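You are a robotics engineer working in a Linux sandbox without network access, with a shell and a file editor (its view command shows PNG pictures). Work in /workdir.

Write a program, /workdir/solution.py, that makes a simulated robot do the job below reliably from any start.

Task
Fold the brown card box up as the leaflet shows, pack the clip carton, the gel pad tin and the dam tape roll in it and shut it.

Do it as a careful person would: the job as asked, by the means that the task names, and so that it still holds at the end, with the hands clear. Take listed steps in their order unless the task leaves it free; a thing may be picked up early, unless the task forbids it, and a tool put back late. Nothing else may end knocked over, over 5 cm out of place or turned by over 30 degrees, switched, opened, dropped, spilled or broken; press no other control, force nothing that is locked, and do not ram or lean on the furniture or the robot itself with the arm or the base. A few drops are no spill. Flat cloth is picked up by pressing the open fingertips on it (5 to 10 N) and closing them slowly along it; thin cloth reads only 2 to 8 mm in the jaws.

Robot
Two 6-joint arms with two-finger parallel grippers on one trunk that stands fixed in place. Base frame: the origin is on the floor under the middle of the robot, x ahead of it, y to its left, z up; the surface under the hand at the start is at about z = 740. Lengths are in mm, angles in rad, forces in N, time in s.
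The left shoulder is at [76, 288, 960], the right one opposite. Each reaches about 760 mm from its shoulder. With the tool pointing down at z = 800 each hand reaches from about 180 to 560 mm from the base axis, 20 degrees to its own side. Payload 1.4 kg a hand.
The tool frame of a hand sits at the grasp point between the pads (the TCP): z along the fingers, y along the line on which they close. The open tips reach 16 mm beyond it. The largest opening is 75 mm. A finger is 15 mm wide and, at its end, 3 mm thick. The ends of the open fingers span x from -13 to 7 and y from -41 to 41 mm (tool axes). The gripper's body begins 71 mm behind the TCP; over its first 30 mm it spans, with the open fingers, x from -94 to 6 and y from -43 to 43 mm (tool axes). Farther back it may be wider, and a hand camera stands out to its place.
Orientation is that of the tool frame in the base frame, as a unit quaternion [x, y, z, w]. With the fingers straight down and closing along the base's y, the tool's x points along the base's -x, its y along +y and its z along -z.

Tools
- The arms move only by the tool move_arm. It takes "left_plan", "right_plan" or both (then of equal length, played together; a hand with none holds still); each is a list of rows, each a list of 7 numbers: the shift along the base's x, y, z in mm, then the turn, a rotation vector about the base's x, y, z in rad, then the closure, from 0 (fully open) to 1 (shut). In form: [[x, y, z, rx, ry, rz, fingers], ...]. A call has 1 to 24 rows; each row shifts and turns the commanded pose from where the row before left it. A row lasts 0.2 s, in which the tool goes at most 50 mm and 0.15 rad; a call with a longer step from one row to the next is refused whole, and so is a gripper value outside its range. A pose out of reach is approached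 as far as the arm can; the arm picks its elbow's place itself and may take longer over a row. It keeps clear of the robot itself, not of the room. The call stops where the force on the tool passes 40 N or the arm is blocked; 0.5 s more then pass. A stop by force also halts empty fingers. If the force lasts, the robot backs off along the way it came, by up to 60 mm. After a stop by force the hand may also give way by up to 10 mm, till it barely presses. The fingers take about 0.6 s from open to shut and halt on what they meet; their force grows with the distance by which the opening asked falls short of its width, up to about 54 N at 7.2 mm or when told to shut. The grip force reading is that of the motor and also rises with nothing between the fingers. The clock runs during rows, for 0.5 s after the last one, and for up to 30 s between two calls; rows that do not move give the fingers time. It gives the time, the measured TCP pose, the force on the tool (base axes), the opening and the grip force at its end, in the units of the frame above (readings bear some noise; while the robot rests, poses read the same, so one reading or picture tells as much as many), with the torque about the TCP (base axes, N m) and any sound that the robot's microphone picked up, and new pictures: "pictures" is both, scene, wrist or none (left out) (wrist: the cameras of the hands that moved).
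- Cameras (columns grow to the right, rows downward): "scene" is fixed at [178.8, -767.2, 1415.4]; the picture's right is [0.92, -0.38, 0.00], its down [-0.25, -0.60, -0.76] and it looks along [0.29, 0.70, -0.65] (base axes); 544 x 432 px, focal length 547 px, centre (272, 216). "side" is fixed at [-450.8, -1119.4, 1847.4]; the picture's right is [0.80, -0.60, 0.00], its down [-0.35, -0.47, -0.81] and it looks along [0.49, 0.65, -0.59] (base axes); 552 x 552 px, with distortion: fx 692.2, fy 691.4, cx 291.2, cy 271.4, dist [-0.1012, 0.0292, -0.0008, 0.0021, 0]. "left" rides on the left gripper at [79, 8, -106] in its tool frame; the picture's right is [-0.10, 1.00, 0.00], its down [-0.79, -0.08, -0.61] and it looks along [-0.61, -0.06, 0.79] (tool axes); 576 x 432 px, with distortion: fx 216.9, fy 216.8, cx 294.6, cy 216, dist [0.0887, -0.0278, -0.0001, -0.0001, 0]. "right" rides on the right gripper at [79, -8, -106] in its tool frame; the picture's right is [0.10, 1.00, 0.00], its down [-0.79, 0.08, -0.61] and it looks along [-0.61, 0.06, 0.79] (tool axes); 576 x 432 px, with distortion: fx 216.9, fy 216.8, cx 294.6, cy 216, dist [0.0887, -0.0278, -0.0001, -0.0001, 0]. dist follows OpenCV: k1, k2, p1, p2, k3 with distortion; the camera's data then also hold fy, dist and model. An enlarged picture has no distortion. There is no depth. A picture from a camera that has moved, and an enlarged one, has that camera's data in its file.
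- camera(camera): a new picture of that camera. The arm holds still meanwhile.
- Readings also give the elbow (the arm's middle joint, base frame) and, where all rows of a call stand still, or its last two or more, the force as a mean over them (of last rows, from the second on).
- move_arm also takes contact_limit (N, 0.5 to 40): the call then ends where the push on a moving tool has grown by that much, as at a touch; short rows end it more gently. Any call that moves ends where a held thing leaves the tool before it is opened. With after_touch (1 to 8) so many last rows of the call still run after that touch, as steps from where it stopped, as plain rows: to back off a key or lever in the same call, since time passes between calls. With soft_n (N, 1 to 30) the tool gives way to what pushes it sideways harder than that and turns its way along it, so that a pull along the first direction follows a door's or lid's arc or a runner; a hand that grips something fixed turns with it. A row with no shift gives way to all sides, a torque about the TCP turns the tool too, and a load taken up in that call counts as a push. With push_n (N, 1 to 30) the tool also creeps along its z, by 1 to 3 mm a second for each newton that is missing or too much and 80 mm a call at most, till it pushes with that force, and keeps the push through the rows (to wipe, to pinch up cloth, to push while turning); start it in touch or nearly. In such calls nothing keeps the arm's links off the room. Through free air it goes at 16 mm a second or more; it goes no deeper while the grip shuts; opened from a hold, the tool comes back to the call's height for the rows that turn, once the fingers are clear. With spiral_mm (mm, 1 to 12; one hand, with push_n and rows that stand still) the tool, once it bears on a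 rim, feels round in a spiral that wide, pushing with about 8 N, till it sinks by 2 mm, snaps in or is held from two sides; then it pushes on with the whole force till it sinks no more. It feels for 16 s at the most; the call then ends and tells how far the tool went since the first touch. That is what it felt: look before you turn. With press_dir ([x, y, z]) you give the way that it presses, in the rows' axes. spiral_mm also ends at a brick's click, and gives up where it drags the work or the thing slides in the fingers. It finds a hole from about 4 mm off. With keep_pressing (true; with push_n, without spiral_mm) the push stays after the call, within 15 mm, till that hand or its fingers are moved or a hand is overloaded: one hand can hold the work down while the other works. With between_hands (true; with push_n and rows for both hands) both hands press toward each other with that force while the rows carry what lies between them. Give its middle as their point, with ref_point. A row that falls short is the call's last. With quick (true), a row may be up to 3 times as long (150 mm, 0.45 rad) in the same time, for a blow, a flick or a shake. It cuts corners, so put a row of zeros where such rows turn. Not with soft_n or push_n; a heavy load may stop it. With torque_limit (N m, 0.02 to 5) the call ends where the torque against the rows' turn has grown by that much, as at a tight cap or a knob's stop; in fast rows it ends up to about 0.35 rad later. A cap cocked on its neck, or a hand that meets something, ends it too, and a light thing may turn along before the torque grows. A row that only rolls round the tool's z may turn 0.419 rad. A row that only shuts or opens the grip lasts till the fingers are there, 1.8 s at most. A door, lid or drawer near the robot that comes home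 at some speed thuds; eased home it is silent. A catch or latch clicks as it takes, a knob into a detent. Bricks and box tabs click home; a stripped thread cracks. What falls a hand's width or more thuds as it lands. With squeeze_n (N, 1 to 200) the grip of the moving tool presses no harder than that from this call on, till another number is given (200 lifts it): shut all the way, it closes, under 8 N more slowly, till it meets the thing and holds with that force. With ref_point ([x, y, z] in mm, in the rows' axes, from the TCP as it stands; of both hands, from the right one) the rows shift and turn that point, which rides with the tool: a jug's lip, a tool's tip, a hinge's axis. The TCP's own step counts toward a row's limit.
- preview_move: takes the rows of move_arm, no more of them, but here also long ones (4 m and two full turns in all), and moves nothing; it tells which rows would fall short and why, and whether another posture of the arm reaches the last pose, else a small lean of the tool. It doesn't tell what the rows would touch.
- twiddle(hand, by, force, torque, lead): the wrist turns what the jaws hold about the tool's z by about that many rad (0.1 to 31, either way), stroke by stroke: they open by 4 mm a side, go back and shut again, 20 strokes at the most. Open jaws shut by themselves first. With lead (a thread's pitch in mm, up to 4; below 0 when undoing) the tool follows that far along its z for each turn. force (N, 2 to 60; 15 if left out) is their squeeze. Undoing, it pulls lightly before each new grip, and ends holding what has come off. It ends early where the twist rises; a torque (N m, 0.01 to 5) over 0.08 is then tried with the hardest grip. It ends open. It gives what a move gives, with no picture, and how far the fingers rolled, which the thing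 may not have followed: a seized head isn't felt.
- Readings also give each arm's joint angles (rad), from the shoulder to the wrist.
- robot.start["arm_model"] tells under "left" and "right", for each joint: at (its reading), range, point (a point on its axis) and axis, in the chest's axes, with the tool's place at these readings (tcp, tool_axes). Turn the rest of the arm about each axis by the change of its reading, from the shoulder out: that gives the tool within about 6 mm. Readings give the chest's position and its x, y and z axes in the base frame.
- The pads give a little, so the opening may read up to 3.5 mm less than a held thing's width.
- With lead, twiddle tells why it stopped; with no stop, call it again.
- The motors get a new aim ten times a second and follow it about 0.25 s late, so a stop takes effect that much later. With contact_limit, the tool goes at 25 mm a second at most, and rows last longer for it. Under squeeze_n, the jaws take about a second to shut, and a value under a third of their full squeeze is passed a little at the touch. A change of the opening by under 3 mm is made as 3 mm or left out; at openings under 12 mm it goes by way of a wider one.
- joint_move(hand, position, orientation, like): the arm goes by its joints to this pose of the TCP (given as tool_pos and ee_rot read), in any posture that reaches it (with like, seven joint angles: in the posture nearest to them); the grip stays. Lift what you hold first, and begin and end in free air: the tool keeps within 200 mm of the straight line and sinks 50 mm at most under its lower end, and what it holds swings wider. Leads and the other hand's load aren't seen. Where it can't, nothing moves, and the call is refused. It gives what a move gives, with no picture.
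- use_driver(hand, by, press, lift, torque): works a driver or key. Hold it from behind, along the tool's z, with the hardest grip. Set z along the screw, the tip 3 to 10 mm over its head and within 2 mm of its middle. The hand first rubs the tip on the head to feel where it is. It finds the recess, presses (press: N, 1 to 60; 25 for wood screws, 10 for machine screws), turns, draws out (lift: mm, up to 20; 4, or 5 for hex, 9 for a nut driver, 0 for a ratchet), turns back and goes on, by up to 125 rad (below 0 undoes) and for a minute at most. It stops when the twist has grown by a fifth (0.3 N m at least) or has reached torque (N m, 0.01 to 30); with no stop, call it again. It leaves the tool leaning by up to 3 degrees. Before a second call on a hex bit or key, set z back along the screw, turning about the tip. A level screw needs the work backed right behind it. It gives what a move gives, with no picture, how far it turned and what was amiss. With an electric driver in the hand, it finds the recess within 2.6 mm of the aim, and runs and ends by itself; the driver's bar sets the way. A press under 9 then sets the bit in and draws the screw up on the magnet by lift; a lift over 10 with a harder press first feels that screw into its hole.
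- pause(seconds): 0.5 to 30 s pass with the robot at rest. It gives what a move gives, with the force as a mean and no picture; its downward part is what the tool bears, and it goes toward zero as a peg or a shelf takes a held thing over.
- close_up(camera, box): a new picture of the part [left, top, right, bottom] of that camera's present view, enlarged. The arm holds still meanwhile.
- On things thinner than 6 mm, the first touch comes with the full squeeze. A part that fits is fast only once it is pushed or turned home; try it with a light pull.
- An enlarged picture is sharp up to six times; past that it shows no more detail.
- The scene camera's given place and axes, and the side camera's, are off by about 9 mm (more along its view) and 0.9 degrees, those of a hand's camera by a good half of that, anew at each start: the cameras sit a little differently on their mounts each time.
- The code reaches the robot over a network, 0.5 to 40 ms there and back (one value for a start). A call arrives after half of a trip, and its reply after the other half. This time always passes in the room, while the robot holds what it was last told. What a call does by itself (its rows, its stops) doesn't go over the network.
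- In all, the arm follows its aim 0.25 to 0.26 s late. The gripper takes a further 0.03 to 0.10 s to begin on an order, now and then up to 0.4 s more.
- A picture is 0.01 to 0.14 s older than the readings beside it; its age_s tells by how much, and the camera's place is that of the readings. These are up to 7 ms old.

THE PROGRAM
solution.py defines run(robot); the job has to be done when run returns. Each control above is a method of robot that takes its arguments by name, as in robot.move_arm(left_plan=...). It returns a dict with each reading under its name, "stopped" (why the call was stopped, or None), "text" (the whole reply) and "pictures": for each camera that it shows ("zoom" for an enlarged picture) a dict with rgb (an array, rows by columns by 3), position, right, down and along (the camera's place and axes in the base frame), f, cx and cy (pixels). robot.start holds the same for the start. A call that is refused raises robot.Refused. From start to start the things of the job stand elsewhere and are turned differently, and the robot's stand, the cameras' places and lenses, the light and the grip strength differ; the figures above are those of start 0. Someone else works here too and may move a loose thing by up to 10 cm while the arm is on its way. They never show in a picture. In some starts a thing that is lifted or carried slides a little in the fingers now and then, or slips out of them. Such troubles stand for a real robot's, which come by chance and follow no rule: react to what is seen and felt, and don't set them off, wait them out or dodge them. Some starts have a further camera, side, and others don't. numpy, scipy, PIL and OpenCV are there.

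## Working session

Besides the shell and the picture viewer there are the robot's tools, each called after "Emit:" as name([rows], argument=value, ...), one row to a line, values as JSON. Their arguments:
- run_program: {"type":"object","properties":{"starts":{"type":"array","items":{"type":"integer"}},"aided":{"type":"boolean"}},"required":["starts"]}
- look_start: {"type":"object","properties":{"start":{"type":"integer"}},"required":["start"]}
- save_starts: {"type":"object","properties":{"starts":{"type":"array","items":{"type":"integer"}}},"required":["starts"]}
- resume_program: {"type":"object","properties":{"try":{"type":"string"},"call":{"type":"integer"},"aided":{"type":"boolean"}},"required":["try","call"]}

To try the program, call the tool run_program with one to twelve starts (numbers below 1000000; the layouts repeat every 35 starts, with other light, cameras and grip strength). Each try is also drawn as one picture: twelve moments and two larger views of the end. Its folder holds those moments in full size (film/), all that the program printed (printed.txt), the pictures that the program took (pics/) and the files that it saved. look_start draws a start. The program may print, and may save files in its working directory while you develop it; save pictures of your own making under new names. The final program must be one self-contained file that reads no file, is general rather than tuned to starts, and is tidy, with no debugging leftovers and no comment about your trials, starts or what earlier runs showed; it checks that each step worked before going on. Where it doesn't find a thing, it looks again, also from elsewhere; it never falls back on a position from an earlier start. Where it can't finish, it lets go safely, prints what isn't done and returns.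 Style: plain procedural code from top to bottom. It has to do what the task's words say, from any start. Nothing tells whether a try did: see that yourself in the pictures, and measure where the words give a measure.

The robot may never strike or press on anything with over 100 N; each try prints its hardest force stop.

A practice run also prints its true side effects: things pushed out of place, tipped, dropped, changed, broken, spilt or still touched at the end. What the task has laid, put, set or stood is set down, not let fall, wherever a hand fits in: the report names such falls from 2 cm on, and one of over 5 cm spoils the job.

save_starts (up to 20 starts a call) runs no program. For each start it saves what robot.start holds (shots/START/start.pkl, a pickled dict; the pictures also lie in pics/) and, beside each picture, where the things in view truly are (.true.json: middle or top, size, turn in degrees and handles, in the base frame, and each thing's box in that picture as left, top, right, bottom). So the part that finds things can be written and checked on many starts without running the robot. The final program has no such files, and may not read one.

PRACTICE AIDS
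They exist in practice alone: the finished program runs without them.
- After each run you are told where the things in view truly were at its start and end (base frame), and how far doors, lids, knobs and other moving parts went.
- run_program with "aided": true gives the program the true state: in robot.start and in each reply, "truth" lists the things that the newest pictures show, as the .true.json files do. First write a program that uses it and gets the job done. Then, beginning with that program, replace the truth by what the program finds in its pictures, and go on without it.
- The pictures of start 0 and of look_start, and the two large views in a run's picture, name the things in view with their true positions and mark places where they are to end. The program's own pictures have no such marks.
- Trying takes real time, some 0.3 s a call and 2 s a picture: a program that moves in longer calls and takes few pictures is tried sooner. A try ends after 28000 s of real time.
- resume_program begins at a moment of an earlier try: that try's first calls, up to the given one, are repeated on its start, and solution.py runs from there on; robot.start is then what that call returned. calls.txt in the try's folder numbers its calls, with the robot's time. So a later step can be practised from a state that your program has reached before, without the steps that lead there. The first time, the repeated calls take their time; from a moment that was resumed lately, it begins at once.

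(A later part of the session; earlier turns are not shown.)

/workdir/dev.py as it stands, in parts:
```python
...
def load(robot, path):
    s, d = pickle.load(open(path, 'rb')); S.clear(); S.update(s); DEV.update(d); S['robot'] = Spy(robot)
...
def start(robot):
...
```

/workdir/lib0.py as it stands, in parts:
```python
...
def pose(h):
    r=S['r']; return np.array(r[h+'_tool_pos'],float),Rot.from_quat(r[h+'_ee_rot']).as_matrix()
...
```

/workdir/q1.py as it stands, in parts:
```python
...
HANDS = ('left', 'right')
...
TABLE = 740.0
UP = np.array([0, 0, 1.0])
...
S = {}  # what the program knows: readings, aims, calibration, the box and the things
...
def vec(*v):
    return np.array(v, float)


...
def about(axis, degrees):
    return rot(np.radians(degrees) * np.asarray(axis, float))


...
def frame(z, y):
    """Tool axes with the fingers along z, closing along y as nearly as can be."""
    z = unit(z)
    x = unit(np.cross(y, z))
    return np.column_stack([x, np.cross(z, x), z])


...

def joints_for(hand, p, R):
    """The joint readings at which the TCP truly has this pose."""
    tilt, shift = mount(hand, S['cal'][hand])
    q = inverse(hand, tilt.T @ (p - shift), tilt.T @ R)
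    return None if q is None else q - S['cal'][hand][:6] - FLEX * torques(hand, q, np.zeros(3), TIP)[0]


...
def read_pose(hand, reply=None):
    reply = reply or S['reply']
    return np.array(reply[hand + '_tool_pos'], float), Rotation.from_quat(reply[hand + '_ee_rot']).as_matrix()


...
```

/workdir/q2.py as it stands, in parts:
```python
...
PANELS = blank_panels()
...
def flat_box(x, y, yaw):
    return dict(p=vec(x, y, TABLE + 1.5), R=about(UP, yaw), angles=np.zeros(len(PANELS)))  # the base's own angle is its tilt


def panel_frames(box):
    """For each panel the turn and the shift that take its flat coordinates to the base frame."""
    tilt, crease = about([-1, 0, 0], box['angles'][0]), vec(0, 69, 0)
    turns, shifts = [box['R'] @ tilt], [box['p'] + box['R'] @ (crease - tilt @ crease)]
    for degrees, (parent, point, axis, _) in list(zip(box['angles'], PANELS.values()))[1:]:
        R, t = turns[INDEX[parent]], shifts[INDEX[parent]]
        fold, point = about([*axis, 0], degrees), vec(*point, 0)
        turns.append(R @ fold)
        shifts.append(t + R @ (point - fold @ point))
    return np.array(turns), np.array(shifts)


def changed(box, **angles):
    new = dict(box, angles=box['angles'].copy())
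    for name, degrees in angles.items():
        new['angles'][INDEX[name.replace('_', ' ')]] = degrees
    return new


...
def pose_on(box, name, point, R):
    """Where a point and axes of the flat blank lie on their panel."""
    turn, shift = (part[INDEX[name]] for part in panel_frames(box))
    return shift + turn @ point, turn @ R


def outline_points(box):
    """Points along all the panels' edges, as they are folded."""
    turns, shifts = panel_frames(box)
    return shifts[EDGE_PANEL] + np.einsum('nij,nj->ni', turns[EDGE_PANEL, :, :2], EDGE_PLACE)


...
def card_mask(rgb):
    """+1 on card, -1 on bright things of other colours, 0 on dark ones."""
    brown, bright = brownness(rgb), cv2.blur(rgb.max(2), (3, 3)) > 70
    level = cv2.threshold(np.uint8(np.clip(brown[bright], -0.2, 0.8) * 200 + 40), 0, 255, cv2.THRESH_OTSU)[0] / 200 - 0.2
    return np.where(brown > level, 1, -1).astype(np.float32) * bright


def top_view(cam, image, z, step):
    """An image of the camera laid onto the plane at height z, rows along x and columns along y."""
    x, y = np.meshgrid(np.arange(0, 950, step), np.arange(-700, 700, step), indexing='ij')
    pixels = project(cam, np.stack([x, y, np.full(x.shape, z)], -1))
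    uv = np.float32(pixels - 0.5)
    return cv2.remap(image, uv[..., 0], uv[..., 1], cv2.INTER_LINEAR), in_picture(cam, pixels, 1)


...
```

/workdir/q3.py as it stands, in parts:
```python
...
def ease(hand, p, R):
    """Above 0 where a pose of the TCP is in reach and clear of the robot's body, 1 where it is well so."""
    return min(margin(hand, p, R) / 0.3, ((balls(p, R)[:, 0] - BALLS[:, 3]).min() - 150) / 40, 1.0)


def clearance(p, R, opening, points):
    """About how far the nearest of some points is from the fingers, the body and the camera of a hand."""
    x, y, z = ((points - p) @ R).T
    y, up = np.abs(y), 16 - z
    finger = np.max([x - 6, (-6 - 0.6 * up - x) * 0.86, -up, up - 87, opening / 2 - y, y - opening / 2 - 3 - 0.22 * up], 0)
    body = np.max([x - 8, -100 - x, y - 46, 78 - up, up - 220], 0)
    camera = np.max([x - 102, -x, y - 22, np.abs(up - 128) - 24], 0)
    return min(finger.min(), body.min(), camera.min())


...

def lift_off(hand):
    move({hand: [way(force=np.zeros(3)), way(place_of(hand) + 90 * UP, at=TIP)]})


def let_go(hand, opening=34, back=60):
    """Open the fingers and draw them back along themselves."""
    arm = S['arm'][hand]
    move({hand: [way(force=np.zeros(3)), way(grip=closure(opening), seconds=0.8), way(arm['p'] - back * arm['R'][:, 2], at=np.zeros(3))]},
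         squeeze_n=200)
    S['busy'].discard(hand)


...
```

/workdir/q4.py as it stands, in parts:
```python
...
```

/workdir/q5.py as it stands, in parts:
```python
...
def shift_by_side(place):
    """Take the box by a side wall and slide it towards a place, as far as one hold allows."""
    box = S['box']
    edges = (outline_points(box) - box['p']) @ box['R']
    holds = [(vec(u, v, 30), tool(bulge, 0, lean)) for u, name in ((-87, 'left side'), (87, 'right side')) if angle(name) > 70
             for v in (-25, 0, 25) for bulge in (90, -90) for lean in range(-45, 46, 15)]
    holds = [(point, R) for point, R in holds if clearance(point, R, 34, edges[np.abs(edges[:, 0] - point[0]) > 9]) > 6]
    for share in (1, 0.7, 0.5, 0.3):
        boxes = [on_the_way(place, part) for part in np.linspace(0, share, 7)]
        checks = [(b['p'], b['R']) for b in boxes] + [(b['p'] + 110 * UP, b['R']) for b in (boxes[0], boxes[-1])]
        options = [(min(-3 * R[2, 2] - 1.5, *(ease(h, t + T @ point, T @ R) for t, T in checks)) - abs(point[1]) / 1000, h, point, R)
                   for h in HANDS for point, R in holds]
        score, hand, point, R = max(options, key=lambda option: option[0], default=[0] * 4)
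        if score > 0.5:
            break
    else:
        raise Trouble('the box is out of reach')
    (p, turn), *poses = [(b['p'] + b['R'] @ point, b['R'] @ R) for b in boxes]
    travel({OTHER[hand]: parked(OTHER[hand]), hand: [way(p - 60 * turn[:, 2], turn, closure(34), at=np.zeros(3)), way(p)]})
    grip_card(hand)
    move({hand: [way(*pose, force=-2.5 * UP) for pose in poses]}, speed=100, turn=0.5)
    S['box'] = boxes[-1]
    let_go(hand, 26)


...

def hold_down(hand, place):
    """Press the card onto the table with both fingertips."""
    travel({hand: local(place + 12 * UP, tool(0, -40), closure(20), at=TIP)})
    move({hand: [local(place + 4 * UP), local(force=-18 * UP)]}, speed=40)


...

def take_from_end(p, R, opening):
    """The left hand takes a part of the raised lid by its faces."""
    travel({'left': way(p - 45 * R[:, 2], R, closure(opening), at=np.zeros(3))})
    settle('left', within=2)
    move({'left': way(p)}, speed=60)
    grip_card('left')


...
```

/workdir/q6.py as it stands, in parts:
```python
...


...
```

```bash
    points = (thing_points(name, S['things'][name]) - S['box']['p']) @ S['box']['R']
    return np.abs(points[:, 0]).max() < 78 and np.abs(points[:, 1] - 2).max() < 55


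# ---------------------------------------------------------------- the job

def attempt(step, *arguments):
    """Try a step, draw back if it goes wrong, and look at the box."""
    before = S['box']
    try:
        step(*arguments)
    except (Trouble, S['robot'].Refused) as trouble:
        print(f'Trying again: {trouble}')
        back_off()
    observe(before)


def clear_table(place):
    for name in SIZES:
        for _ in range(4):
            if not in_the_way(S['things'][name], place):
                break
            attempt(set_aside, name, place)
            find_things()
        else:
            raise Trouble(f'the {name} is in the way')


def bring_box(place, reach=18, turn=6):
    """Get the box to lie level at a place (x, y, turn)."""
    for _ in range(7):
        if lies_at(place, reach, turn) and angle('base') < 8:
            return
        if angle('back wall') > 20:
            attempt(shift_by_front, place)
        else:
            attempt(shift_by_side if max(angle('left side'), angle('right side')) > 70 else slide_blank, place)
    raise Trouble('the box could not be brought to its working place')


def fold(step, name, least, place):
    """Repeat a step, with the box at its place, until the panel is seen to stand at the least angle."""
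    for _ in range(4):
        if angle(name) >= least:
            return
        if step is fold_wing:
            attempt(hold_front, place)
        else:
            bring_box(place)
        if step is not fold_wing or S['busy']:
            attempt(step, name)
    if angle(name) < least:
        raise Trouble(f'the {name} is not folded')


def places():
    x = max(365, S['edge'] + 95)
    return vec(320, 0, -90), vec(x, -70, 0), vec(max(375, S['edge'] + 60), -30, 0)


def stage_start():
    calibrate()
    find_things()
    clear_table(places()[0])
    bring_box(places()[0], 12, 5)
    recheck_calibration()


def stage_sides():
    for name in ('left side', 'right side'):
        fold(pry_up, name, 11, places()[0])
        fold(push_over, name, 76, places()[0])


def stage_ears():
    for name in ('left back ear', 'right back ear', 'left front ear', 'right front ear'):
        fold(fold_ear, name, 84, places()[1])


def stage_front():
    fold(pry_up, 'inner wall', 11, places()[1])
    fold(roll_front, 'inner wall', 80, places()[1])
    fold(press_tabs, 'wall top', 88, places()[1])


def stage_back():
    fold(raise_back, 'back wall', 25, places()[1])
    fold(fold_wing, 'left lid wing', 82, vec(440, -150, 5))
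    fold(fold_wing, 'right lid wing', 82, vec(400, -120, 20))
    attempt(shift_by_front, places()[2])
    fold(fold_flap, 'lid flap', 55, places()[2])


def stage_pack():
    for name in SIZES:
        for _ in range(4):
            bring_box(places()[2])
            find_things()
            if is_packed(name):
                break
            attempt(carry, name, packed_spot(name))
        else:
            raise Trouble(f'the {name} is not packed')


def stage_shut():
    fold(shut_lid, 'lid', 86, places()[2])
    travel({h: parked(h) for h in HANDS})
E
cat > dev.py <<'E'

# ================= development aids
import pickle, os, time, sys
np.set_printoptions(precision=1, suppress=True, linewidth=200)
DEV = dict(calls=0, truth={}, log=[], obs=0, verbose=False)
class Spy:
    def __init__(s, robot): s.r = robot; s.start = robot.start; s.Refused = robot.Refused; note(robot.start)
    def __getattr__(s, name):
        def call(**kw):
            r = getattr(s.r, name)(**kw); DEV['calls'] += 1; note(r)
            if r.get('stopped') or 'short by' in r['text']: print('   STOP', DEV['calls'], where(), r['stopped'], [l[:200] for l in r['text'].split('\n') if 'short by' in l])
            for l in r['text'].split('\n'):
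                if 'heard' in l or 'click' in l: print('   SOUND', DEV['calls'], where(), l[:120])
            return r
        return call
def where():
    f = sys._getframe(1)
    while f and f.f_code.co_name in ('call', 'move', 'travel', 'where', 'settle', 'mv'): f = f.f_back
    return f'{f.f_code.co_name}:{f.f_lineno}'
def note(r):
    for t in r.get('truth', []) or []: DEV['truth'][t['name'].replace('brown card box', '').strip() or 'base'] = dict(t, call=DEV['calls'])
def save(name):
    pickle.dump(({k: v for k, v in S.items() if k != 'robot'}, DEV), open(f'ck_{name}.pkl', 'wb')); print('CHECKPOINT', name, 'call', DEV['calls'], 't', S['reply']['clock'], 'real', round(time.time() - T0))
def load(robot, path):
    s, d = pickle.load(open(path, 'rb')); S.clear(); S.update(s); DEV.update(d); S['robot'] = Spy(robot)
T0 = time.time()
short = lambda n: ''.join(w[0] for w in n.split()) if n != 'lid' else n
def truth(tag='', cam='scene'):
    if cam: S['robot'].camera(camera=cam)
    T = DEV['truth']; seen = DEV.setdefault('seen', {}); b = T['base']
    print('  T', DEV['calls'], tag, b['centre'], b['yaw'], b['tilt'], ' '.join(f"{short(k)}={t['now']}" for k, t in sorted(T.items()) if 'now' in t and abs(t['now'] - seen.get(k, 0)) > 1))
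    seen.update({k: t['now'] for k, t in T.items() if 'now' in t and abs(t['now'] - seen.get(k, 0)) > 1})
def true_box():
    T = DEV['truth']; tilted = T['base']['tilt'] > 4; P, Q = ([], []) if tilted else ([(0, 0)], [T['base']['centre'][:2]])
    for n in ('back wall',) if tilted else ('left side', 'right side', 'front wall', 'back wall'):
        if n in T and (tilted or T[n]['call'] == T['base']['call']): P.append(PANELS[n][1]); Q.append(T[n]['pivot'][:2])
    P = np.array(P, float); Q = np.array(Q, float)
    x = least_squares(lambda v: np.r_[((P @ about(UP, v[2])[:2, :2].T) + v[:2] - Q).ravel(), v[2] - T['base']['yaw']], [*Q[0], T['base']['yaw']]).x
    b = flat_box(*x)
    for n, i in INDEX.items():
        if n in T and 'now' in T[n]: b['angles'][i] = T[n]['now']
    if tilted: b['angles'][0] = T['base']['tilt']
    return b
def true_thing(n):
    t = DEV['truth'][n]; return vec(*t['centre'][:2], t['centre'][2] - SIZES[n][2] / 2, t.get('yaw', 0))
def record(kind, **data):
    DEV['obs'] += 1
    pickle.dump(dict(data, kind=kind, true=true_box(), off=DEV.get('off'), things={n: true_thing(n) for n in SIZES if n in DEV['truth']}, step=DEV.get('step'), truth=DEV['truth'],
                     S={k: v for k, v in S.items() if k in ('box', 'things', 'cal', 'scene', 'edge', 'lens', 'busy', 'locked')}, joints={h: read_joints(h) for h in HANDS}), open(f"obs_{DEV['obs']:03d}.pkl", 'wb'))
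def zoom(P, rad, name='scene'):
    c = camera_of(S['robot'].start['pictures'][name]) if 'pictures' in S['robot'].start and name in S['robot'].start['pictures'] else camera_of(DEV[name])
    return enlarged(name, c, np.asarray(P) + rad * np.vstack([np.eye(3), -np.eye(3)]))
def W(*v): b = S['box']; return b['p'] + b['R'] @ (vec(*v) - [0, 0, 1.5])
def hgap(): return round(float(gap_between(*[balls(*true_pose(h)) for h in HANDS])))
_move = move
def move(ways, **kw):
    if DEV['verbose'] and 'pictures' not in kw and sys._getframe(1).f_code.co_name in DEV['verbose']:
        _move(ways, pictures=DEV.get('pics', 'wrist'), **kw); r = S['reply']; A = S.get('axes', np.eye(3))
        print('    ', where(), *[f"| {h[0]} at {local_place(h)} err {(place_of(h, S['arm'][h]['at']) - S['arm'][h]['p'] - S['arm'][h]['R'] @ S['arm'][h]['at']) @ A} w {r[h + '_width']}" for h in ways], 'gap', hgap(), end=''); truth(cam=None)
    else: _move(ways, **kw)
_attempt = attempt
def attempt(step, *a):
    DEV['step'] = f"{step.__name__} {a[0]}"; save_quiet(); _attempt(step, *a)
def save_quiet():
    pickle.dump(({k: v for k, v in S.items() if k != 'robot'}, DEV), open(f"ck_{DEV['calls']}.pkl", 'wb')); print('>', DEV['calls'], DEV['step'])
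STAGES = ['start', 'sides', 'ears', 'front', 'back', 'pack', 'shut']
def stages(first='start', last='shut'):
    for n in STAGES[STAGES.index(first):STAGES.index(last) + 1]:
        globals()['stage_' + n](); save(n)
def start(robot):
    begin(Spy(robot)); DEV.update(robot.start['pictures'])
E
cat > aid.py <<'E'
# ---- truth in place of vision
def set_off(): DEV['off'] = S['box']['p'] - true_box()['p']; print('off', DEV['off'], round(wrap(heading(S['box']['R'][:, 0]) - heading(true_box()['R'][:, 0])), 2), 'scene', S['scene'][:3], np.degrees(S['scene'][3:]))
_calibrate, _recheck = calibrate, recheck_calibration
def calibrate(): _calibrate(); set_off(); print('edge', S['edge'], 'box', S['spots'])
def recheck_calibration(): _recheck(); set_off()
def observe(*before):
    wide, close = take_views(); record('box', wide=wide, close=close, before=before); truth(cam=None)
    S['box'] = true_box(); S['box']['p'] += DEV['off']
def find_things():
    travel({h: parked(h) for h in HANDS}, hold=3, pictures='both'); P = S['reply']['pictures']
    record('things', wide=[scene_camera(P['scene'])] + [in_base(hand_view(h, P[h])) for h in HANDS])
    for n in SIZES:
        new = true_thing(n) + [*DEV['off'], 0]
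        if n not in S['things'] or np.linalg.norm(new[:3] - S['things'][n][:3]) > 1: print('   thing', n, new, 'expected', S['things'].get(n), DEV['truth'][n].get('tilt'))
        S['things'][n] = new
def find_thing(name, hand):
    P = S['robot'].camera(camera=hand)['pictures']; record('thing', wide=[in_base(hand_view(hand, P[hand]))], name=name, hand=hand)
    S['things'][name] = true_thing(name) + [*DEV['off'], 0]
E
cat >> q4.py <<'E'


def table_edge(cam):
    """The x of the table's front edge: the farthest line across at which the ground turns brighter, all along."""
    step = 4
    light, seen = top_view(cam, np.log(cam['rgb'].mean(2, dtype=np.float32) + 5), TABLE, step)
    card = cv2.dilate(np.uint8(top_view(cam, card_mask(cam['rgb']), TABLE, step)[0] > 0), np.ones((5, 5)))
    rise = (light[4:] - light[:-4] > 0.12) & (card[2:-2] == 0) & seen[:-4]
    share = rise[:100, 75:275].mean(1)
    rows = np.flatnonzero(share >= min(0.3, 0.9 * share.max()))
    return (rows.max() + 1) * step
E
cat > /tmp/e.py <<'E'
import pickle,numpy as np,cv2
G={}; exec(''.join(open('/workdir/'+f).read() for f in ('q1.py','q2.py','q3.py','q4.py')),G); globals().update(G)
for n in range(23):
    st=pickle.load(open(f'/workdir/shots/{n}/start.pkl','rb')); c=camera_of(st['pictures']['scene']); print(n,table_edge(c),end='; ')
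E
python /tmp/e.py; cat shots/12/pics/*scene.true.json | head -c 2500
```

```text
#!/bin/bash
cat "$@" > /workdir/solution.py
0 176; 1 184; 2 176; 3 212; 4 324; 5 168; 6 284; 7 276; 8 216; 9 220; 10 164; 11 244; 12 168; 13 208; 14 316; 15 188; 16 184; 17 216; 18 340; 19 232; 20 232; 21 280; 22 188; {"time_s": 0.0, "things": [{"name": "brown card box", "centre": [316.0, -39.0, 741.0], "size": [173.0, 138.0, 3.0], "yaw": -86.0, "tilt": 0, "foot_top_z": [740.0, 743.0], "box": [231, 212, 305, 283]}, {"name": "clip carton", "centre": [433.0, -305.0, 750.0], "size": [70.0, 45.0, 21.0], "yaw": 31.0, "tilt": 0, "foot_top_z": [740.0, 761.0], "box": [352, 169, 381, 189]}, {"name": "brown card box inside", "top": [318.0, -39.0, 743.0], "size": [146.0, 101.0], "yaw": -86.0}, {"name": "gel pad tin", "centre": [323.0, -341.0, 749.0], "size": [51.0, 51.0, 19.0], "yaw": -97.0, "tilt": 0, "foot_top_z": [740.0, 759.0]}, {"name": "dam tape roll", "centre": [405.0, 160.0, 749.0], "size": [54.0, 54.0, 18.0], "yaw": -166.0, "tilt": 0, "foot_top_z": [740.0, 758.0], "box": [162, 207, 187, 231]}, {"name": "brown card box left side", "centre": [308.0, 72.0, 741.0], "moves": "turns", "axis": [1.0, 0.07, 0.0], "pivot": [310.0, 47.0, 741.0], "now": 0.0, "shut_open": [90.0, 0.0]}, {"name": "brown card box left front ear", "centre": [214.0, 65.0, 741.0], "handles": [[192.0, 53.0, 741.0]], "moves": "turns", "axis": [-0.07, 1.0, 0.0], "pivot": [243.0, 68.0, 741.0], "now": -0.0, "shut_open": [90.0, 0.0], "box": [212, 282, 234, 310]}, {"name": "brown card box front wall", "centre": [223.0, -46.0, 741.0], "moves": "turns", "axis": [-0.07, 1.0, 0.0], "pivot": [247.0, -44.0, 741.0], "now": -0.0, "shut_open": [90.0, 0.0], "box": [231, 270, 309, 305]}, {"name": "brown card box wall top", "centre": [195.0, -48.0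, 741.0], "moves": "turns", "axis": [-0.07, 1.0, 0.0], "pivot": [199.0, -48.0, 741.0], "now": -0.0, "shut_open": [90.0, 0.0], "box": [236, 291, 308, 307]}, {"name": "brown card box inner wall", "centre": [168.0, -50.0, 741.0], "handles": [[152.0, -51.0, 741.0]], "moves": "turns", "axis": [-0.07, 1.0, 0.0], "pivot": [192.0, -48.0, 741.0], "now": -0.0, "shut_open": [90.0, 0.0], "box": [237, 294, 310, 319]}, {"name": "brown card box left back ear", "centre": [401.0, 78.0, 741.0], "handles": [[423.0, 70.0, 741.0]], "moves": "turns", "axis": [0.07, -1.0, 0.0], "pivot": [374.0, 77.0, 741.0], "now": 0.0, "shut_open": [90.0, 0.0], "box": [200, 203, 218, 228]}, {"name": "brown card box back wall", "centre": [410.0, -33.0, 741.0], "moves": "turns", "axis": [0.07, -1.0, 0.0], "pivot": [385.0, -34.0, 741.0], "now": -0.0, "shut_open": [90.0, 0.0], "box": [218, 192, 293, 220]}, {"name": "brown card box right side", "centre": [324.0, -150.0, 741.0], "moves": "turns", "axis": [-1.0, -0.07, 0.0], "pi
```

```bash
cd /workdir; python - <<'E'
s=open('q4.py').read()
s=s[:s.index('def table_edge')]+'''def table_edge(cam):
    """The x of the table's front edge: the line across along which darker ground gives way to the table's own shade."""
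    step, middle = 4, np.s_[:, 90:260]
    light, seen = (part[middle] for part in top_view(cam, np.log(cam['rgb'].mean(2, dtype=np.float32) + 5), TABLE, step))
    bare = seen & (cv2.erode(top_view(cam, card_mask(cam['rgb']), TABLE, step)[0][middle] * -1, np.ones((3, 3))) > 0.9)
    table = bare & (np.abs(light - np.median(light[85:140][bare[85:140]])) < 0.25)
    rise = (light[3:103] - light[:100] > 0.12) & table[3:103] & table[9:109] & ~table[:100] & seen[:100]
    return (np.convolve(rise.sum(1), np.ones(3), 'same').argmax() + 2) * step
'''
open('q4.py','w').write(s)
E
python /tmp/e.py
```

```text
0 176; 1 180; 2 176; 3 212; 4 324; 5 284; 6 284; 7 276; 8 216; 9 220; 10 164; 11 244; 12 172; 13 212; 14 316; 15 188; 16 184; 17 220; 18 140; 19 232; 20 232; 21 384; 22 188; 
```

```bash
cd /workdir; cat > dry.py <<'E'
"""python dry.py LAYOUTS [-v] [-eEDGE]: plays all stages with ideal outcomes"""
import sys,pickle,numpy as np,os,io,contextlib,json,glob,time
from scipy.spatial.transform import Rotation as Rot
G={}; exec(''.join(open('/workdir/'+f).read() for f in 'q1.py q2.py q3.py q4.py q5.py q6.py'.split()),G); S=G['S']
np.set_printoptions(precision=0,suppress=True,linewidth=200)
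EDGES=dict(zip(range(23),[176,180,176,212,324,310,284,290,300,220,164,244,172,212,316,188,184,220,140,232,232,290,188]))
class Fake:
    class Refused(Exception): pass
    def __getattr__(s,n): return lambda **kw: dict(S['reply'],stopped=None,text='click')
om=G['move']
GX,GY=[a.ravel() for a in np.meshgrid(np.arange(-140,140,8.),np.arange(-180,290,8.))]
def surface():
    T,t=G['panel_frames'](S['box'])
    return np.vstack([G['outline_points'](S['box'])]+[np.c_[GX,GY][G['within'](p[3],GX,GY)]@T[i][:,:2].T+t[i] for i,p in enumerate(G['PANELS'].values())])
SEEN=set()
def mv(ways,**kw):
    w={h:x if isinstance(x,list) else [x] for h,x in ways.items()}
    path=G['sample'](w,kw.get('speed',200),kw.get('turn',.65)); info=[]; pts=surface(); bad=False
    fr=sys._getframe(1); trav=fr.f_code.co_name=='travel'
    while fr.f_code.co_name in('travel','lift_off','let_go','hold_down','take_from_end','grip_card'): fr=fr.f_back
    ln=f'{fr.f_lineno} {fr.f_code.co_name}{" travel"*trav}'
    for h in path:
        m=min(G['margin'](h,s['p'],s['R']) for s in path[h]); e=min((G['balls'](s['p'],s['R'])[:,0]-G['BALLS'][:,3]).min() for s in path[h])
        c=min(G['clearance'](s['p'],s['R'],75*(1-s['grip']),pts[np.linalg.norm((pts-s['p']-s['R']@[0,0,16])@s['R']*[1,0.4,1],axis=1)>32]) for s in path[h]) if trav else 99
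        info.append(f'{h[0]} m={m:.2f} x={e:.0f} c={c:.0f}'); bad|=m<.08 or e<145 or c<2
    n=len(next(iter(path.values()))); pose=lambda h,i:(path[h][i] if h in path else S['arm'][h])
    g=min(G['gap_between'](*[G['balls'](pose(h,i)['p'],pose(h,i)['R']) for h in G['HANDS']]) for i in range(n)); bad|=g<15
    if (bad and ln not in SEEN) or '-v' in sys.argv: print(f"{'!!' if bad else '  '} {STEP[0]} {ln} {info} gap={g:.0f} {[np.round(path[h][-1]['p']) for h in path]}")
    if bad and '-a' not in sys.argv: SEEN.add(ln)
    try: om(ways,**kw)
    except G['Trouble'] as e:
        print('   ',ln,e)
        for h in path: S['arm'][h].update(path[h][-1])
    r=S['reply']=dict(S['reply']); S['n']=S.get('n',0)+1
    for h in path:
        a=S['arm'][h]; q=G['joints_for'](h,a['p'],a['R'])
        if q is None: continue
        p,R=G['forward'](h,q)[:2]
        r[h+'_tool_pos']=p; r[h+'_ee_rot']=Rot.from_matrix(R).as_quat(); r[h+'_width']={20:sys._getframe(1).f_locals.get('width'),12:50}.get(kw.get('squeeze_n'),6)
G['move']=mv; STEP=['']
for n in ('settle','find_thing'): G[n]=lambda *a,**k:None
G['observe']=lambda *a:G['travel']({h:G['looking'](h) for h in G['HANDS'] if h not in S['busy']})
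G['find_things']=lambda *a:G['travel']({h:G['parked'](h) for h in G['HANDS']})
def attempt(step,*a):
    STEP[0]=f'{step.__name__}({a[0]})'; t=time.time()
    try: step(*a)
    except G['Trouble'] as e: print('TROUBLE',STEP[0],e)
    G['observe'](); LOG.append(step.__name__[:9]+(f'[{time.time()-t:.0f}s]' if time.time()-t>5 else ''))
G['attempt']=attempt
last=([a[2:] for a in sys.argv if a[:2]=='-s']+['shut'])[0]
for n in eval(sys.argv[1]):
    st=pickle.load(open(f'/workdir/shots/{n}/start.pkl','rb')); T={}; LOG=[]
    for f in glob.glob(f'/workdir/shots/{n}/pics/*.true.json'):
        for t in json.load(open(f))['things']: T[t['name']]=t
    F=Fake(); F.start=st; G['begin'](F); b=T['brown card box']; S['box']=G['flat_box'](*b['centre'][:2],b['yaw']); S['edge']=EDGES[n]
    S['things']={k:np.array([*T[k]['centre'][:2],740,T[k]['yaw']]) for k in G['SIZES']}
    print('== layout',n); G['move']({h:G['parked'](h) for h in G['HANDS']})
    try:
        G['clear_table'](G['places']()[0]); G['bring_box'](G['places']()[0],12,5); print(LOG,{k[:3]:v for k,v in S['things'].items()})
        for s in ['sides','ears','front','back','pack','shut'][:['start','sides','ears','front','back','pack','shut'].index(last)]: G['stage_'+s]()
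    except G['Trouble'] as e: print('GAVE UP',e,LOG)
E
time python dry.py [12,4]
```

```text
== layout 12
['set_aside', 'set_aside[6s]', 'set_aside[7s]', 'slide_bla'] {'cli': array([ 405., -400.,  740.,    0.]), 'gel': array([ 300., -400.,  740.,    0.]), 'dam': array([405., 350., 740.,   0.])}
!! fold_ear(right back ear) 1000 fold_ear travel ['l m=-0.00 x=262 c=19'] gap=162 [array([455.,  42., 774.])]
!! fold_ear(right back ear) 1007 fold_ear ['l m=0.00 x=315 c=99'] gap=159 [array([414.,  -8., 828.])]
!! fold_ear(right back ear) 42 <lambda> travel ['l m=-0.11 x=262 c=34', 'r m=0.46 x=230 c=63'] gap=159 [array([328., 224., 911.]), array([ 328., -299.,  911.])]
    42 <lambda> travel the left hand does not reach [414.  -8. 843.]
!! roll_front(inner wall) 1028 roll_front ['r m=0.78 x=258 c=99'] gap=12 [array([ 365., -130.,  782.])]
!! roll_front(inner wall) 1030 roll_front ['r m=0.84 x=258 c=99'] gap=13 [array([ 365., -133.,  766.])]
!! raise_back(back wall) 1063 raise_back ['r m=0.53 x=258 c=99'] gap=6 [array([365.,  35., 894.])]
!! shut_lid(lid) 1129 shut_lid travel ['r m=0.48 x=173 c=20', 'l m=0.07 x=173 c=40'] gap=265 [array([462., -73., 810.]), array([441., 224., 803.])]
== layout 4
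['set_aside', 'set_aside[6s]', 'set_aside[6s]', 'slide_bla'] {'cli': array([ 419., -400.,  740.,    0.]), 'gel': array([ 524., -400.,  740.,    0.]), 'dam': array([419., 350., 740.,   0.])}
    1000 fold_ear travel the left hand does not reach [509.  42. 842.]
!! fold_ear(right back ear) 1002 fold_ear ['l m=0.06 x=458 c=99'] gap=166 [array([509.,  42., 774.])]
!! fold_ear(right back ear) 1003 fold_ear ['l m=-1.07 x=368 c=99'] gap=71 [array([488., -46., 776.])]
    1003 fold_ear the left hand does not reach [504.  41. 774.]
!! fold_ear(right back ear) 1005 fold_ear ['l m=-1.00 x=368 c=99'] gap=73 [array([463.,  -8., 779.])]
    1005 fold_ear the left hand does not reach [485. -43. 776.]
    1007 fold_ear the left hand does not reach [463.  -8. 779.]
    42 <lambda> travel the left hand does not reach [468.  -8. 843.]
real	1m32.487s
user	1m29.546s
sys	0m0.160s
```

```bash
cd /workdir; cat > /tmp/e2.py <<'E'
import pickle,numpy as np,cv2
G={}; exec(''.join(open('/workdir/'+f).read() for f in ('q1.py','q2.py','q3.py','q4.py','q5.py')),G); globals().update(G)
S['cal']={h:np.zeros(17) for h in HANDS}
def best(box,name,hand):
    s,end=np.sign(PANELS[name][3][0]); o=[]
    tr=lambda d,R: pose_on(changed(box, **{name: d}), name, vec(119 * s, 112 * end, 0), R)
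    for face in (1,-1):
        for lean in (0,-12,12,-24,24):
            for first in (0,8,16):
                R = about(UP, lean) @ frame([-s, 0, 0], [0, 0, face])
                sc=min(ease(hand,p+l*UP,t) for p,t in [tr(d,R) for d in np.linspace(first,153,4)] for l in (0,65))
                o.append((round(sc-first/100-abs(lean)/100,2),face,lean,first))
    return max(o)
for X in (345,365):
  for Y in (-70,-35,0,35,70):
    box=changed(flat_box(X,Y,0),left_side=84,right_side=84)
    print(X,Y,[tuple(map(float,best(box,n,'left' if 'back' in n else 'right'))) for n in ('left back ear', 'right back ear', 'left front ear', 'right front ear')])
E
time python /tmp/e2.py; sed -n '/^def run(/,$p' runs/053_start12/solution.py; head -30 runs/053_start12/printed.txt | cut -c1-200
```

```text
345 -70 [(-0.11, -1.0, -12.0, 16.0), (0.54, -1.0, 0.0, 0.0), (0.8, 1.0, 12.0, 8.0), (1.0, 1.0, 0.0, 0.0)]
345 -35 [(0.22, -1.0, -12.0, 16.0), (0.9, -1.0, 0.0, 0.0), (0.72, 1.0, 12.0, 16.0), (1.0, 1.0, 0.0, 0.0)]
345 0 [(0.62, -1.0, -12.0, 16.0), (1.0, -1.0, 0.0, 0.0), (0.62, 1.0, 12.0, 16.0), (1.0, 1.0, 0.0, 0.0)]
345 35 [(0.72, -1.0, -12.0, 16.0), (1.0, -1.0, 0.0, 0.0), (0.22, 1.0, 12.0, 16.0), (0.9, 1.0, 0.0, 0.0)]
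345 70 [(0.8, -1.0, -12.0, 8.0), (1.0, -1.0, 0.0, 0.0), (-0.11, 1.0, 12.0, 16.0), (0.54, 1.0, 0.0, 0.0)]
365 -70 [(0.03, -1.0, -12.0, 16.0), (-0.11, -1.0, 0.0, 0.0), (0.88, 1.0, 0.0, 8.0), (1.0, 1.0, 0.0, 0.0)]
365 -35 [(0.36, -1.0, -12.0, 16.0), (0.6, -1.0, 0.0, 0.0), (0.84, 1.0, 0.0, 16.0), (1.0, 1.0, 0.0, 0.0)]
365 0 [(0.72, -1.0, -12.0, 16.0), (0.9, -1.0, 0.0, 0.0), (0.72, 1.0, 12.0, 16.0), (0.9, 1.0, 0.0, 0.0)]
365 35 [(0.84, -1.0, 0.0, 16.0), (1.0, -1.0, 0.0, 0.0), (0.36, 1.0, 12.0, 16.0), (0.6, 1.0, 0.0, 0.0)]
365 70 [(0.87, -1.0, 0.0, 8.0), (1.0, -1.0, 0.0, 0.0), (0.03, 1.0, 12.0, 16.0), (-0.12, 1.0, 0.0, 0.0)]
def run(robot):
    load(robot,'/workdir/runs/051_start12/ck_front.pkl')
    work_at('back wall')
    move({'right':[local([-141,0,120],tool(180,40)@np.eye(3) if 0 else tool(90,-35),1,np.zeros(3),TIP)]})
    move({'right':[local([-135,0,56]),]}); move({'right':[local([-135,0,50.5]),local(force=-12*UP)]},speed=30)
    for n in ('left back ear','right back ear'): fold_ear('left',n)
    lift_off('right')
    move({h:parked(h) for h in HANDS}); look(); save('ears2')
    raise_back()
    move({h:parked(h) for h in HANDS}); truth('back'); zoom(W(0,80,20),200,'side'); save('back')
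left back ear 15 1.0
   gripped | l at [  4.5 -40.7  32.3] err [ 1.7 -0.4  0.2] F [-0.2  2.1 -0.1] w 2.2 gap 96
  T gripped [365.0, 9.0, 742.0] 3.0 0 fw=90.5 iw=89.0 lbe=83.4 lfe=90.0 ls=90.6 rbe=78.5 rfe=90.0 rs=89.3 wt=90.1
   in | l at [-38.7 -63.2  34.3] err [5.9 2.  2. ] F [-0.6  3.5  0.9] w 2.2 gap 34
  T in [365.0, 10.0, 743.0] 3.0 1 fw=90.5 iw=89.0 lbe=153.7 lfe=90.0 ls=91.1 rbe=78.5 rfe=90.0 rs=89.3 wt=90.1
  T free [365.0, 10.0, 741.0] 3.0 0 fw=90.5 iw=89.0 lbe=91.9 lfe=90.0 ls=90.9 rbe=78.5 rfe=90.0 rs=89.3 wt=90.1
right back ear 15 1.0
   gripped | l at [10.9 42.8 33.1] err [ 5.   1.3 -0.1] F [-3.3  6.2  0.1] w 2.2 gap 95
  T gripped [366.0, 10.0, 742.0] 2.0 0 fw=89.9 iw=89.2 lbe=91.8 lfe=89.6 ls=90.8 rbe=79.3 rfe=89.6 rs=90.2 wt=90.0
   in | l at [-39.2  61.6  33.6] err [ 5.3 -4.3  0.8] F [ 4.6 -3.5  0.7] w 2.4 gap 22
  T in [365.0, 11.0, 743.0] 3.0 1 fw=90.5 iw=89.2 lbe=91.8 lfe=90.0 ls=90.8 rbe=144.3 rfe=90.0 rs=89.3 wt=89.9
  T free [365.0, 11.0, 742.0] 3.0 0 fw=89.9 iw=89.3 lbe=91.8 lfe=89.6 ls=90.8 rbe=86.3 rfe=89.6 rs=89.2 wt=89.9
CHECKPOINT ears2 call 280 t 546.5
   15 | r at [-128.4   -3.    60.6] err [ -3.3  -3.  -14.6] F [-6.4 -1.7 -1.2] w 0.0 gap 177
  T  [365.0, 14.0, 762.0] 3.0 15 bw=11.4 iw=89.6 lbe=91.6 lid=3.4 rbe=86.0 rfe=90.0 wt=89.6
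   30 | r at [-105.9   -1.2   92.3] err [ -4.5  -1.2 -12.7] F [-6.2 -1.7  0.7] w 0.0 gap 156
  T  [365.0, 22.0, 778.0] 3.0 31 bw=31.3
   50 | r at [-61.4  -1.2 125.7] err [-2.  -1.2 -7.7] F [-5.1 -3.   5.1] w 0.0 gap 114
  T  [364.0, 41.0, 798.0] 3.0 55 bw=54.5 rbe=86.8
   70 | r at [ -9.2  -0.8 139.2] err [ 1.  -0.8 -6.4] F [-4.8 -5.7  4.8] w 0.0 gap 61
  T  [362.0, 65.0, 809.0] 3.0 77 bw=76.7 lbe=90.7 rbe=88.6
   92 | r at [ 27.   -0.7 138.2] err [-18.1  -0.7  -0.7] F [-11.8  -5.7  10.3] w 0.0 gap 24
  T  [361.0, 79.0, 811.0] 3.0 89 bw=88.7 rbe=89.5
  T released [364.0, 30.0, 789.0] 3.0 43 bw=43.2 fw=89.4 iw=89.9 lbe=90.7 lfe=89.6 ls=90.8? rbe=85.6 rfe=89.6 rs=89.2? wt=89.3
  T back [364.0, 30.0, 789.0] 3.0 43 bw=43.2 fw=89.4? iw=89.9? lbe=90.7 lfe=89.6 ls=90.8 rbe=85.6 rfe=89.6? rs=89.2 wt=89.3
CHECKPOINT back call 300 t 583.1
real	0m16.982s
user	0m16.215s
sys	0m0.250s
```

```bash
cd /workdir; python - <<'E'
s=open('q6.py').read()
s=s.replace("vec(x, -70, 0)","vec(x, 0, 0)").replace("fold(fold_ear, name, 84, places()[1])","fold(fold_ear, name, 84, vec(362, 0, 0))")
open('q6.py','w').write(s)
E
(python dry.py [4,16] > /tmp/a.txt &  python dry.py "range(0,23)" -sstart > /tmp/b.txt; wait); cat /tmp/a.txt; cut -c1-230 /tmp/b.txt | sed 's/array//g'
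```

```text
== layout 4
['set_aside', 'set_aside[7s]', 'set_aside[6s]', 'slide_bla'] {'cli': array([ 419., -400.,  740.,    0.]), 'gel': array([ 524., -400.,  740.,    0.]), 'dam': array([419., 350., 740.,   0.])}
!! roll_front(inner wall) 1028 roll_front ['r m=0.58 x=312 c=99'] gap=12 [array([419., -60., 782.])]
!! roll_front(inner wall) 1030 roll_front ['r m=0.59 x=312 c=99'] gap=13 [array([419., -63., 766.])]
!! raise_back(back wall) 1063 raise_back ['r m=0.47 x=312 c=99'] gap=6 [array([419., 105., 894.])]
!! carry(dam tape roll) 42 <lambda> travel ['l m=0.06 x=257 c=28', 'r m=0.43 x=173 c=175'] gap=188 [array([342., 265., 911.]), array([ 342., -257.,  911.])]
!! shut_lid(lid) 1129 shut_lid travel ['r m=0.48 x=173 c=20', 'l m=0.04 x=173 c=40'] gap=265 [array([471., -73., 810.]), array([450., 224., 803.])]
== layout 16
!! slide_blank([320.   0. -90.]) 828 slide_blank travel ['l m=0.48 x=171 c=25', 'r m=-0.08 x=173 c=26'] gap=29 [array([272., 147., 770.]), array([411.,  66., 770.])]
['set_aside', 'set_aside[8s]', 'set_aside[7s]', 'slide_bla'] {'cli': array([ 405., -400.,  740.,    0.]), 'gel': array([ 300., -400.,  740.,    0.]), 'dam': array([475., 400., 740.,   0.])}
== layout 0
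['set_aside', 'set_aside[7s]', 'slide_bla'] {'cli': ([405., 350., 740.,   0.]), 'gel': ([ 468., -421.,  740.,   92.]), 'dam': ([405., 450., 740.,   0.])}
== layout 1
['set_aside', 'set_aside[7s]', 'set_aside[9s]', 'slide_bla', 'slide_bla'] {'cli': ([ 405., -400.,  740.,    0.]), 'gel': ([ 510., -400.,  740.,    0.]), 'dam': ([405., 350., 740.,   0.])}
== layout 2
['set_aside', 'set_aside[7s]', 'slide_bla'] {'cli': ([ 405., -400.,  740.,    0.]), 'gel': ([ 510., -400.,  740.,    0.]), 'dam': ([381., 395., 740., 132.])}
== layout 3
['set_aside', 'set_aside[7s]', 'slide_bla'] {'cli': ([ 405., -400.,  740.,    0.]), 'gel': ([ 510., -400.,  740.,    0.]), 'dam': ([415., 521., 740., -67.])}
== layout 4
['set_aside', 'set_aside[7s]', 'set_aside[7s]', 'slide_bla'] {'cli': ([ 419., -400.,  740.,    0.]), 'gel': ([ 524., -400.,  740.,    0.]), 'dam': ([419., 350., 740.,   0.])}
== layout 5
TROUBLE set_aside(clip carton) there is no free spot for the clip carton
TROUBLE set_aside(clip carton) there is no free spot for the clip carton
TROUBLE set_aside(clip carton) there is no free spot for the clip carton
TROUBLE set_aside(clip carton) there is no free spot for the clip carton
GAVE UP the clip carton is in the way ['set_aside', 'set_aside', 'set_aside', 'set_aside']
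== layout 6
['set_aside', 'set_aside[7s]', 'set_aside[7s]', 'slide_bla'] {'cli': ([ 414., -400.,  740.,    0.]), 'gel': ([ 519., -400.,  740.,    0.]), 'dam': ([414., 350., 740.,   0.])}
== layout 7
['set_aside', 'set_aside[6s]', 'slide_bla'] {'cli': ([ 420., -400.,  740.,    0.]), 'gel': ([ 525., -400.,  740.,    0.]), 'dam': ([474., 362., 740., 108.])}
== layout 8
!! set_aside(gel pad tin) 1254 carry ['r m=-1.00 x=434 c=99'] gap=436 [([ 535., -400.,  788.])]
    1254 carry the right hand does not reach [ 570. -212.  778.]
['set_aside', 'set_aside[5s]', 'slide_bla'] {'cli': ([ 430., -400.,  740.,    0.]), 'gel': ([ 535., -400.,  740.,    0.]), 'dam': ([463., 340., 740.,  59.])}
== layout 9
['set_aside', 'set_aside[6s]', 'slide_bla'] {'cli': ([ 405., -400.,  740.,    0.]), 'gel': ([ 510., -400.,  740.,    0.]), 'dam': ([ 461.,  353.,  740., -136.])}
== layout 10
['set_aside', 'set_aside[7s]', 'set_aside[7s]', 'slide_bla'] {'cli': ([ 405., -400.,  740.,    0.]), 'gel': ([ 510., -400.,  740.,    0.]), 'dam': ([405., 350., 740.,   0.])}
== layout 11
['set_aside', 'set_aside[7s]', 'set_aside[7s]', 'slide_bla'] {'cli': ([ 444., -400.,  740.,    0.]), 'gel': ([ 339., -400.,  740.,    0.]), 'dam': ([409., 400., 740.,   0.])}
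== layout 12
['set_aside', 'set_aside[7s]', 'set_aside[7s]', 'slide_bla'] {'cli': ([ 405., -400.,  740.,    0.]), 'gel': ([ 300., -400.,  740.,    0.]), 'dam': ([405., 350., 740.,   0.])}
== layout 13
['set_aside', 'set_aside[6s]', 'set_aside[6s]', 'slide_bla', 'slide_bla'] {'cli': ([ 405., -400.,  740.,    0.]), 'gel': ([ 510., -400.,  740.,    0.]), 'dam': ([440., 400., 740.,   0.])}
== layout 14
['set_aside', 'set_aside[6s]', 'slide_bla'] {'cli': ([ 411., -400.,  740.,    0.]), 'gel': ([ 516., -400.,  740.,    0.]), 'dam': ([595., 521., 740.,  22.])}
== layout 15
['set_aside', 'set_aside[7s]', 'slide_bla'] {'cli': ([ 405., -400.,  740.,    0.]), 'gel': ([ 300., -400.,  740.,    0.]), 'dam': ([257., 340., 740., -87.])}
== layout 16
!! slide_blank([320.   0. -90.]) 828 slide_blank travel ['l m=0.48 x=171 c=25', 'r m=-0.08 x=173 c=26'] gap=29 [([272., 147., 770.]), ([411.,  66., 770.])]
['set_aside', 'set_aside[7s]', 'set_aside[7s]', 'slide_bla'] {'cli': ([ 405., -400.,  740.,    0.]), 'gel': ([ 300., -400.,  740.,    0.]), 'dam': ([475., 400., 740.,   0.])}
== layout 17
['set_aside', 'set_aside[6s]', 'set_aside[7s]', 'slide_bla'] {'cli': ([ 440., -400.,  740.,    0.]), 'gel': ([ 545., -400.,  740.,    0.]), 'dam': ([405., 350., 740.,   0.])}
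== layout 18
['set_aside', 'set_aside[6s]', 'set_aside[8s]', 'slide_bla'] {'cli': ([ 405., -400.,  740.,    0.]), 'gel': ([ 300., -400.,  740.,    0.]), 'dam': ([405., 350., 740.,   0.])}
== layout 19
['set_aside[7s]', 'set_aside[7s]', 'slide_bla'] {'cli': ([ 331., -407.,  740.,  138.]), 'gel': ([ 440., -400.,  740.,    0.]), 'dam': ([405., 350., 740.,   0.])}
== layout 20
['set_aside[6s]', 'slide_bla', 'slide_bla'] {'cli': ([ 305., -404.,  740.,  161.]), 'gel': ([ 504., -468.,  740., -153.]), 'dam': ([440., 350., 740.,   0.])}
== layout 21
['set_aside', 'set_aside[7s]', 'slide_bla'] {'cli': ([ 350., -400.,  740.,    0.]), 'gel': ([ 451., -403.,  740.,   82.]), 'dam': ([420., 350., 740.,   0.])}
== layout 22
['set_aside', 'set_aside[6s]', 'set_aside[6s]', 'slide_bla'] {'cli': ([ 405., -400.,  740.,    0.]), 'gel': ([ 510., -400.,  740.,    0.]), 'dam': ([405., 350., 740.,   0.])}
```

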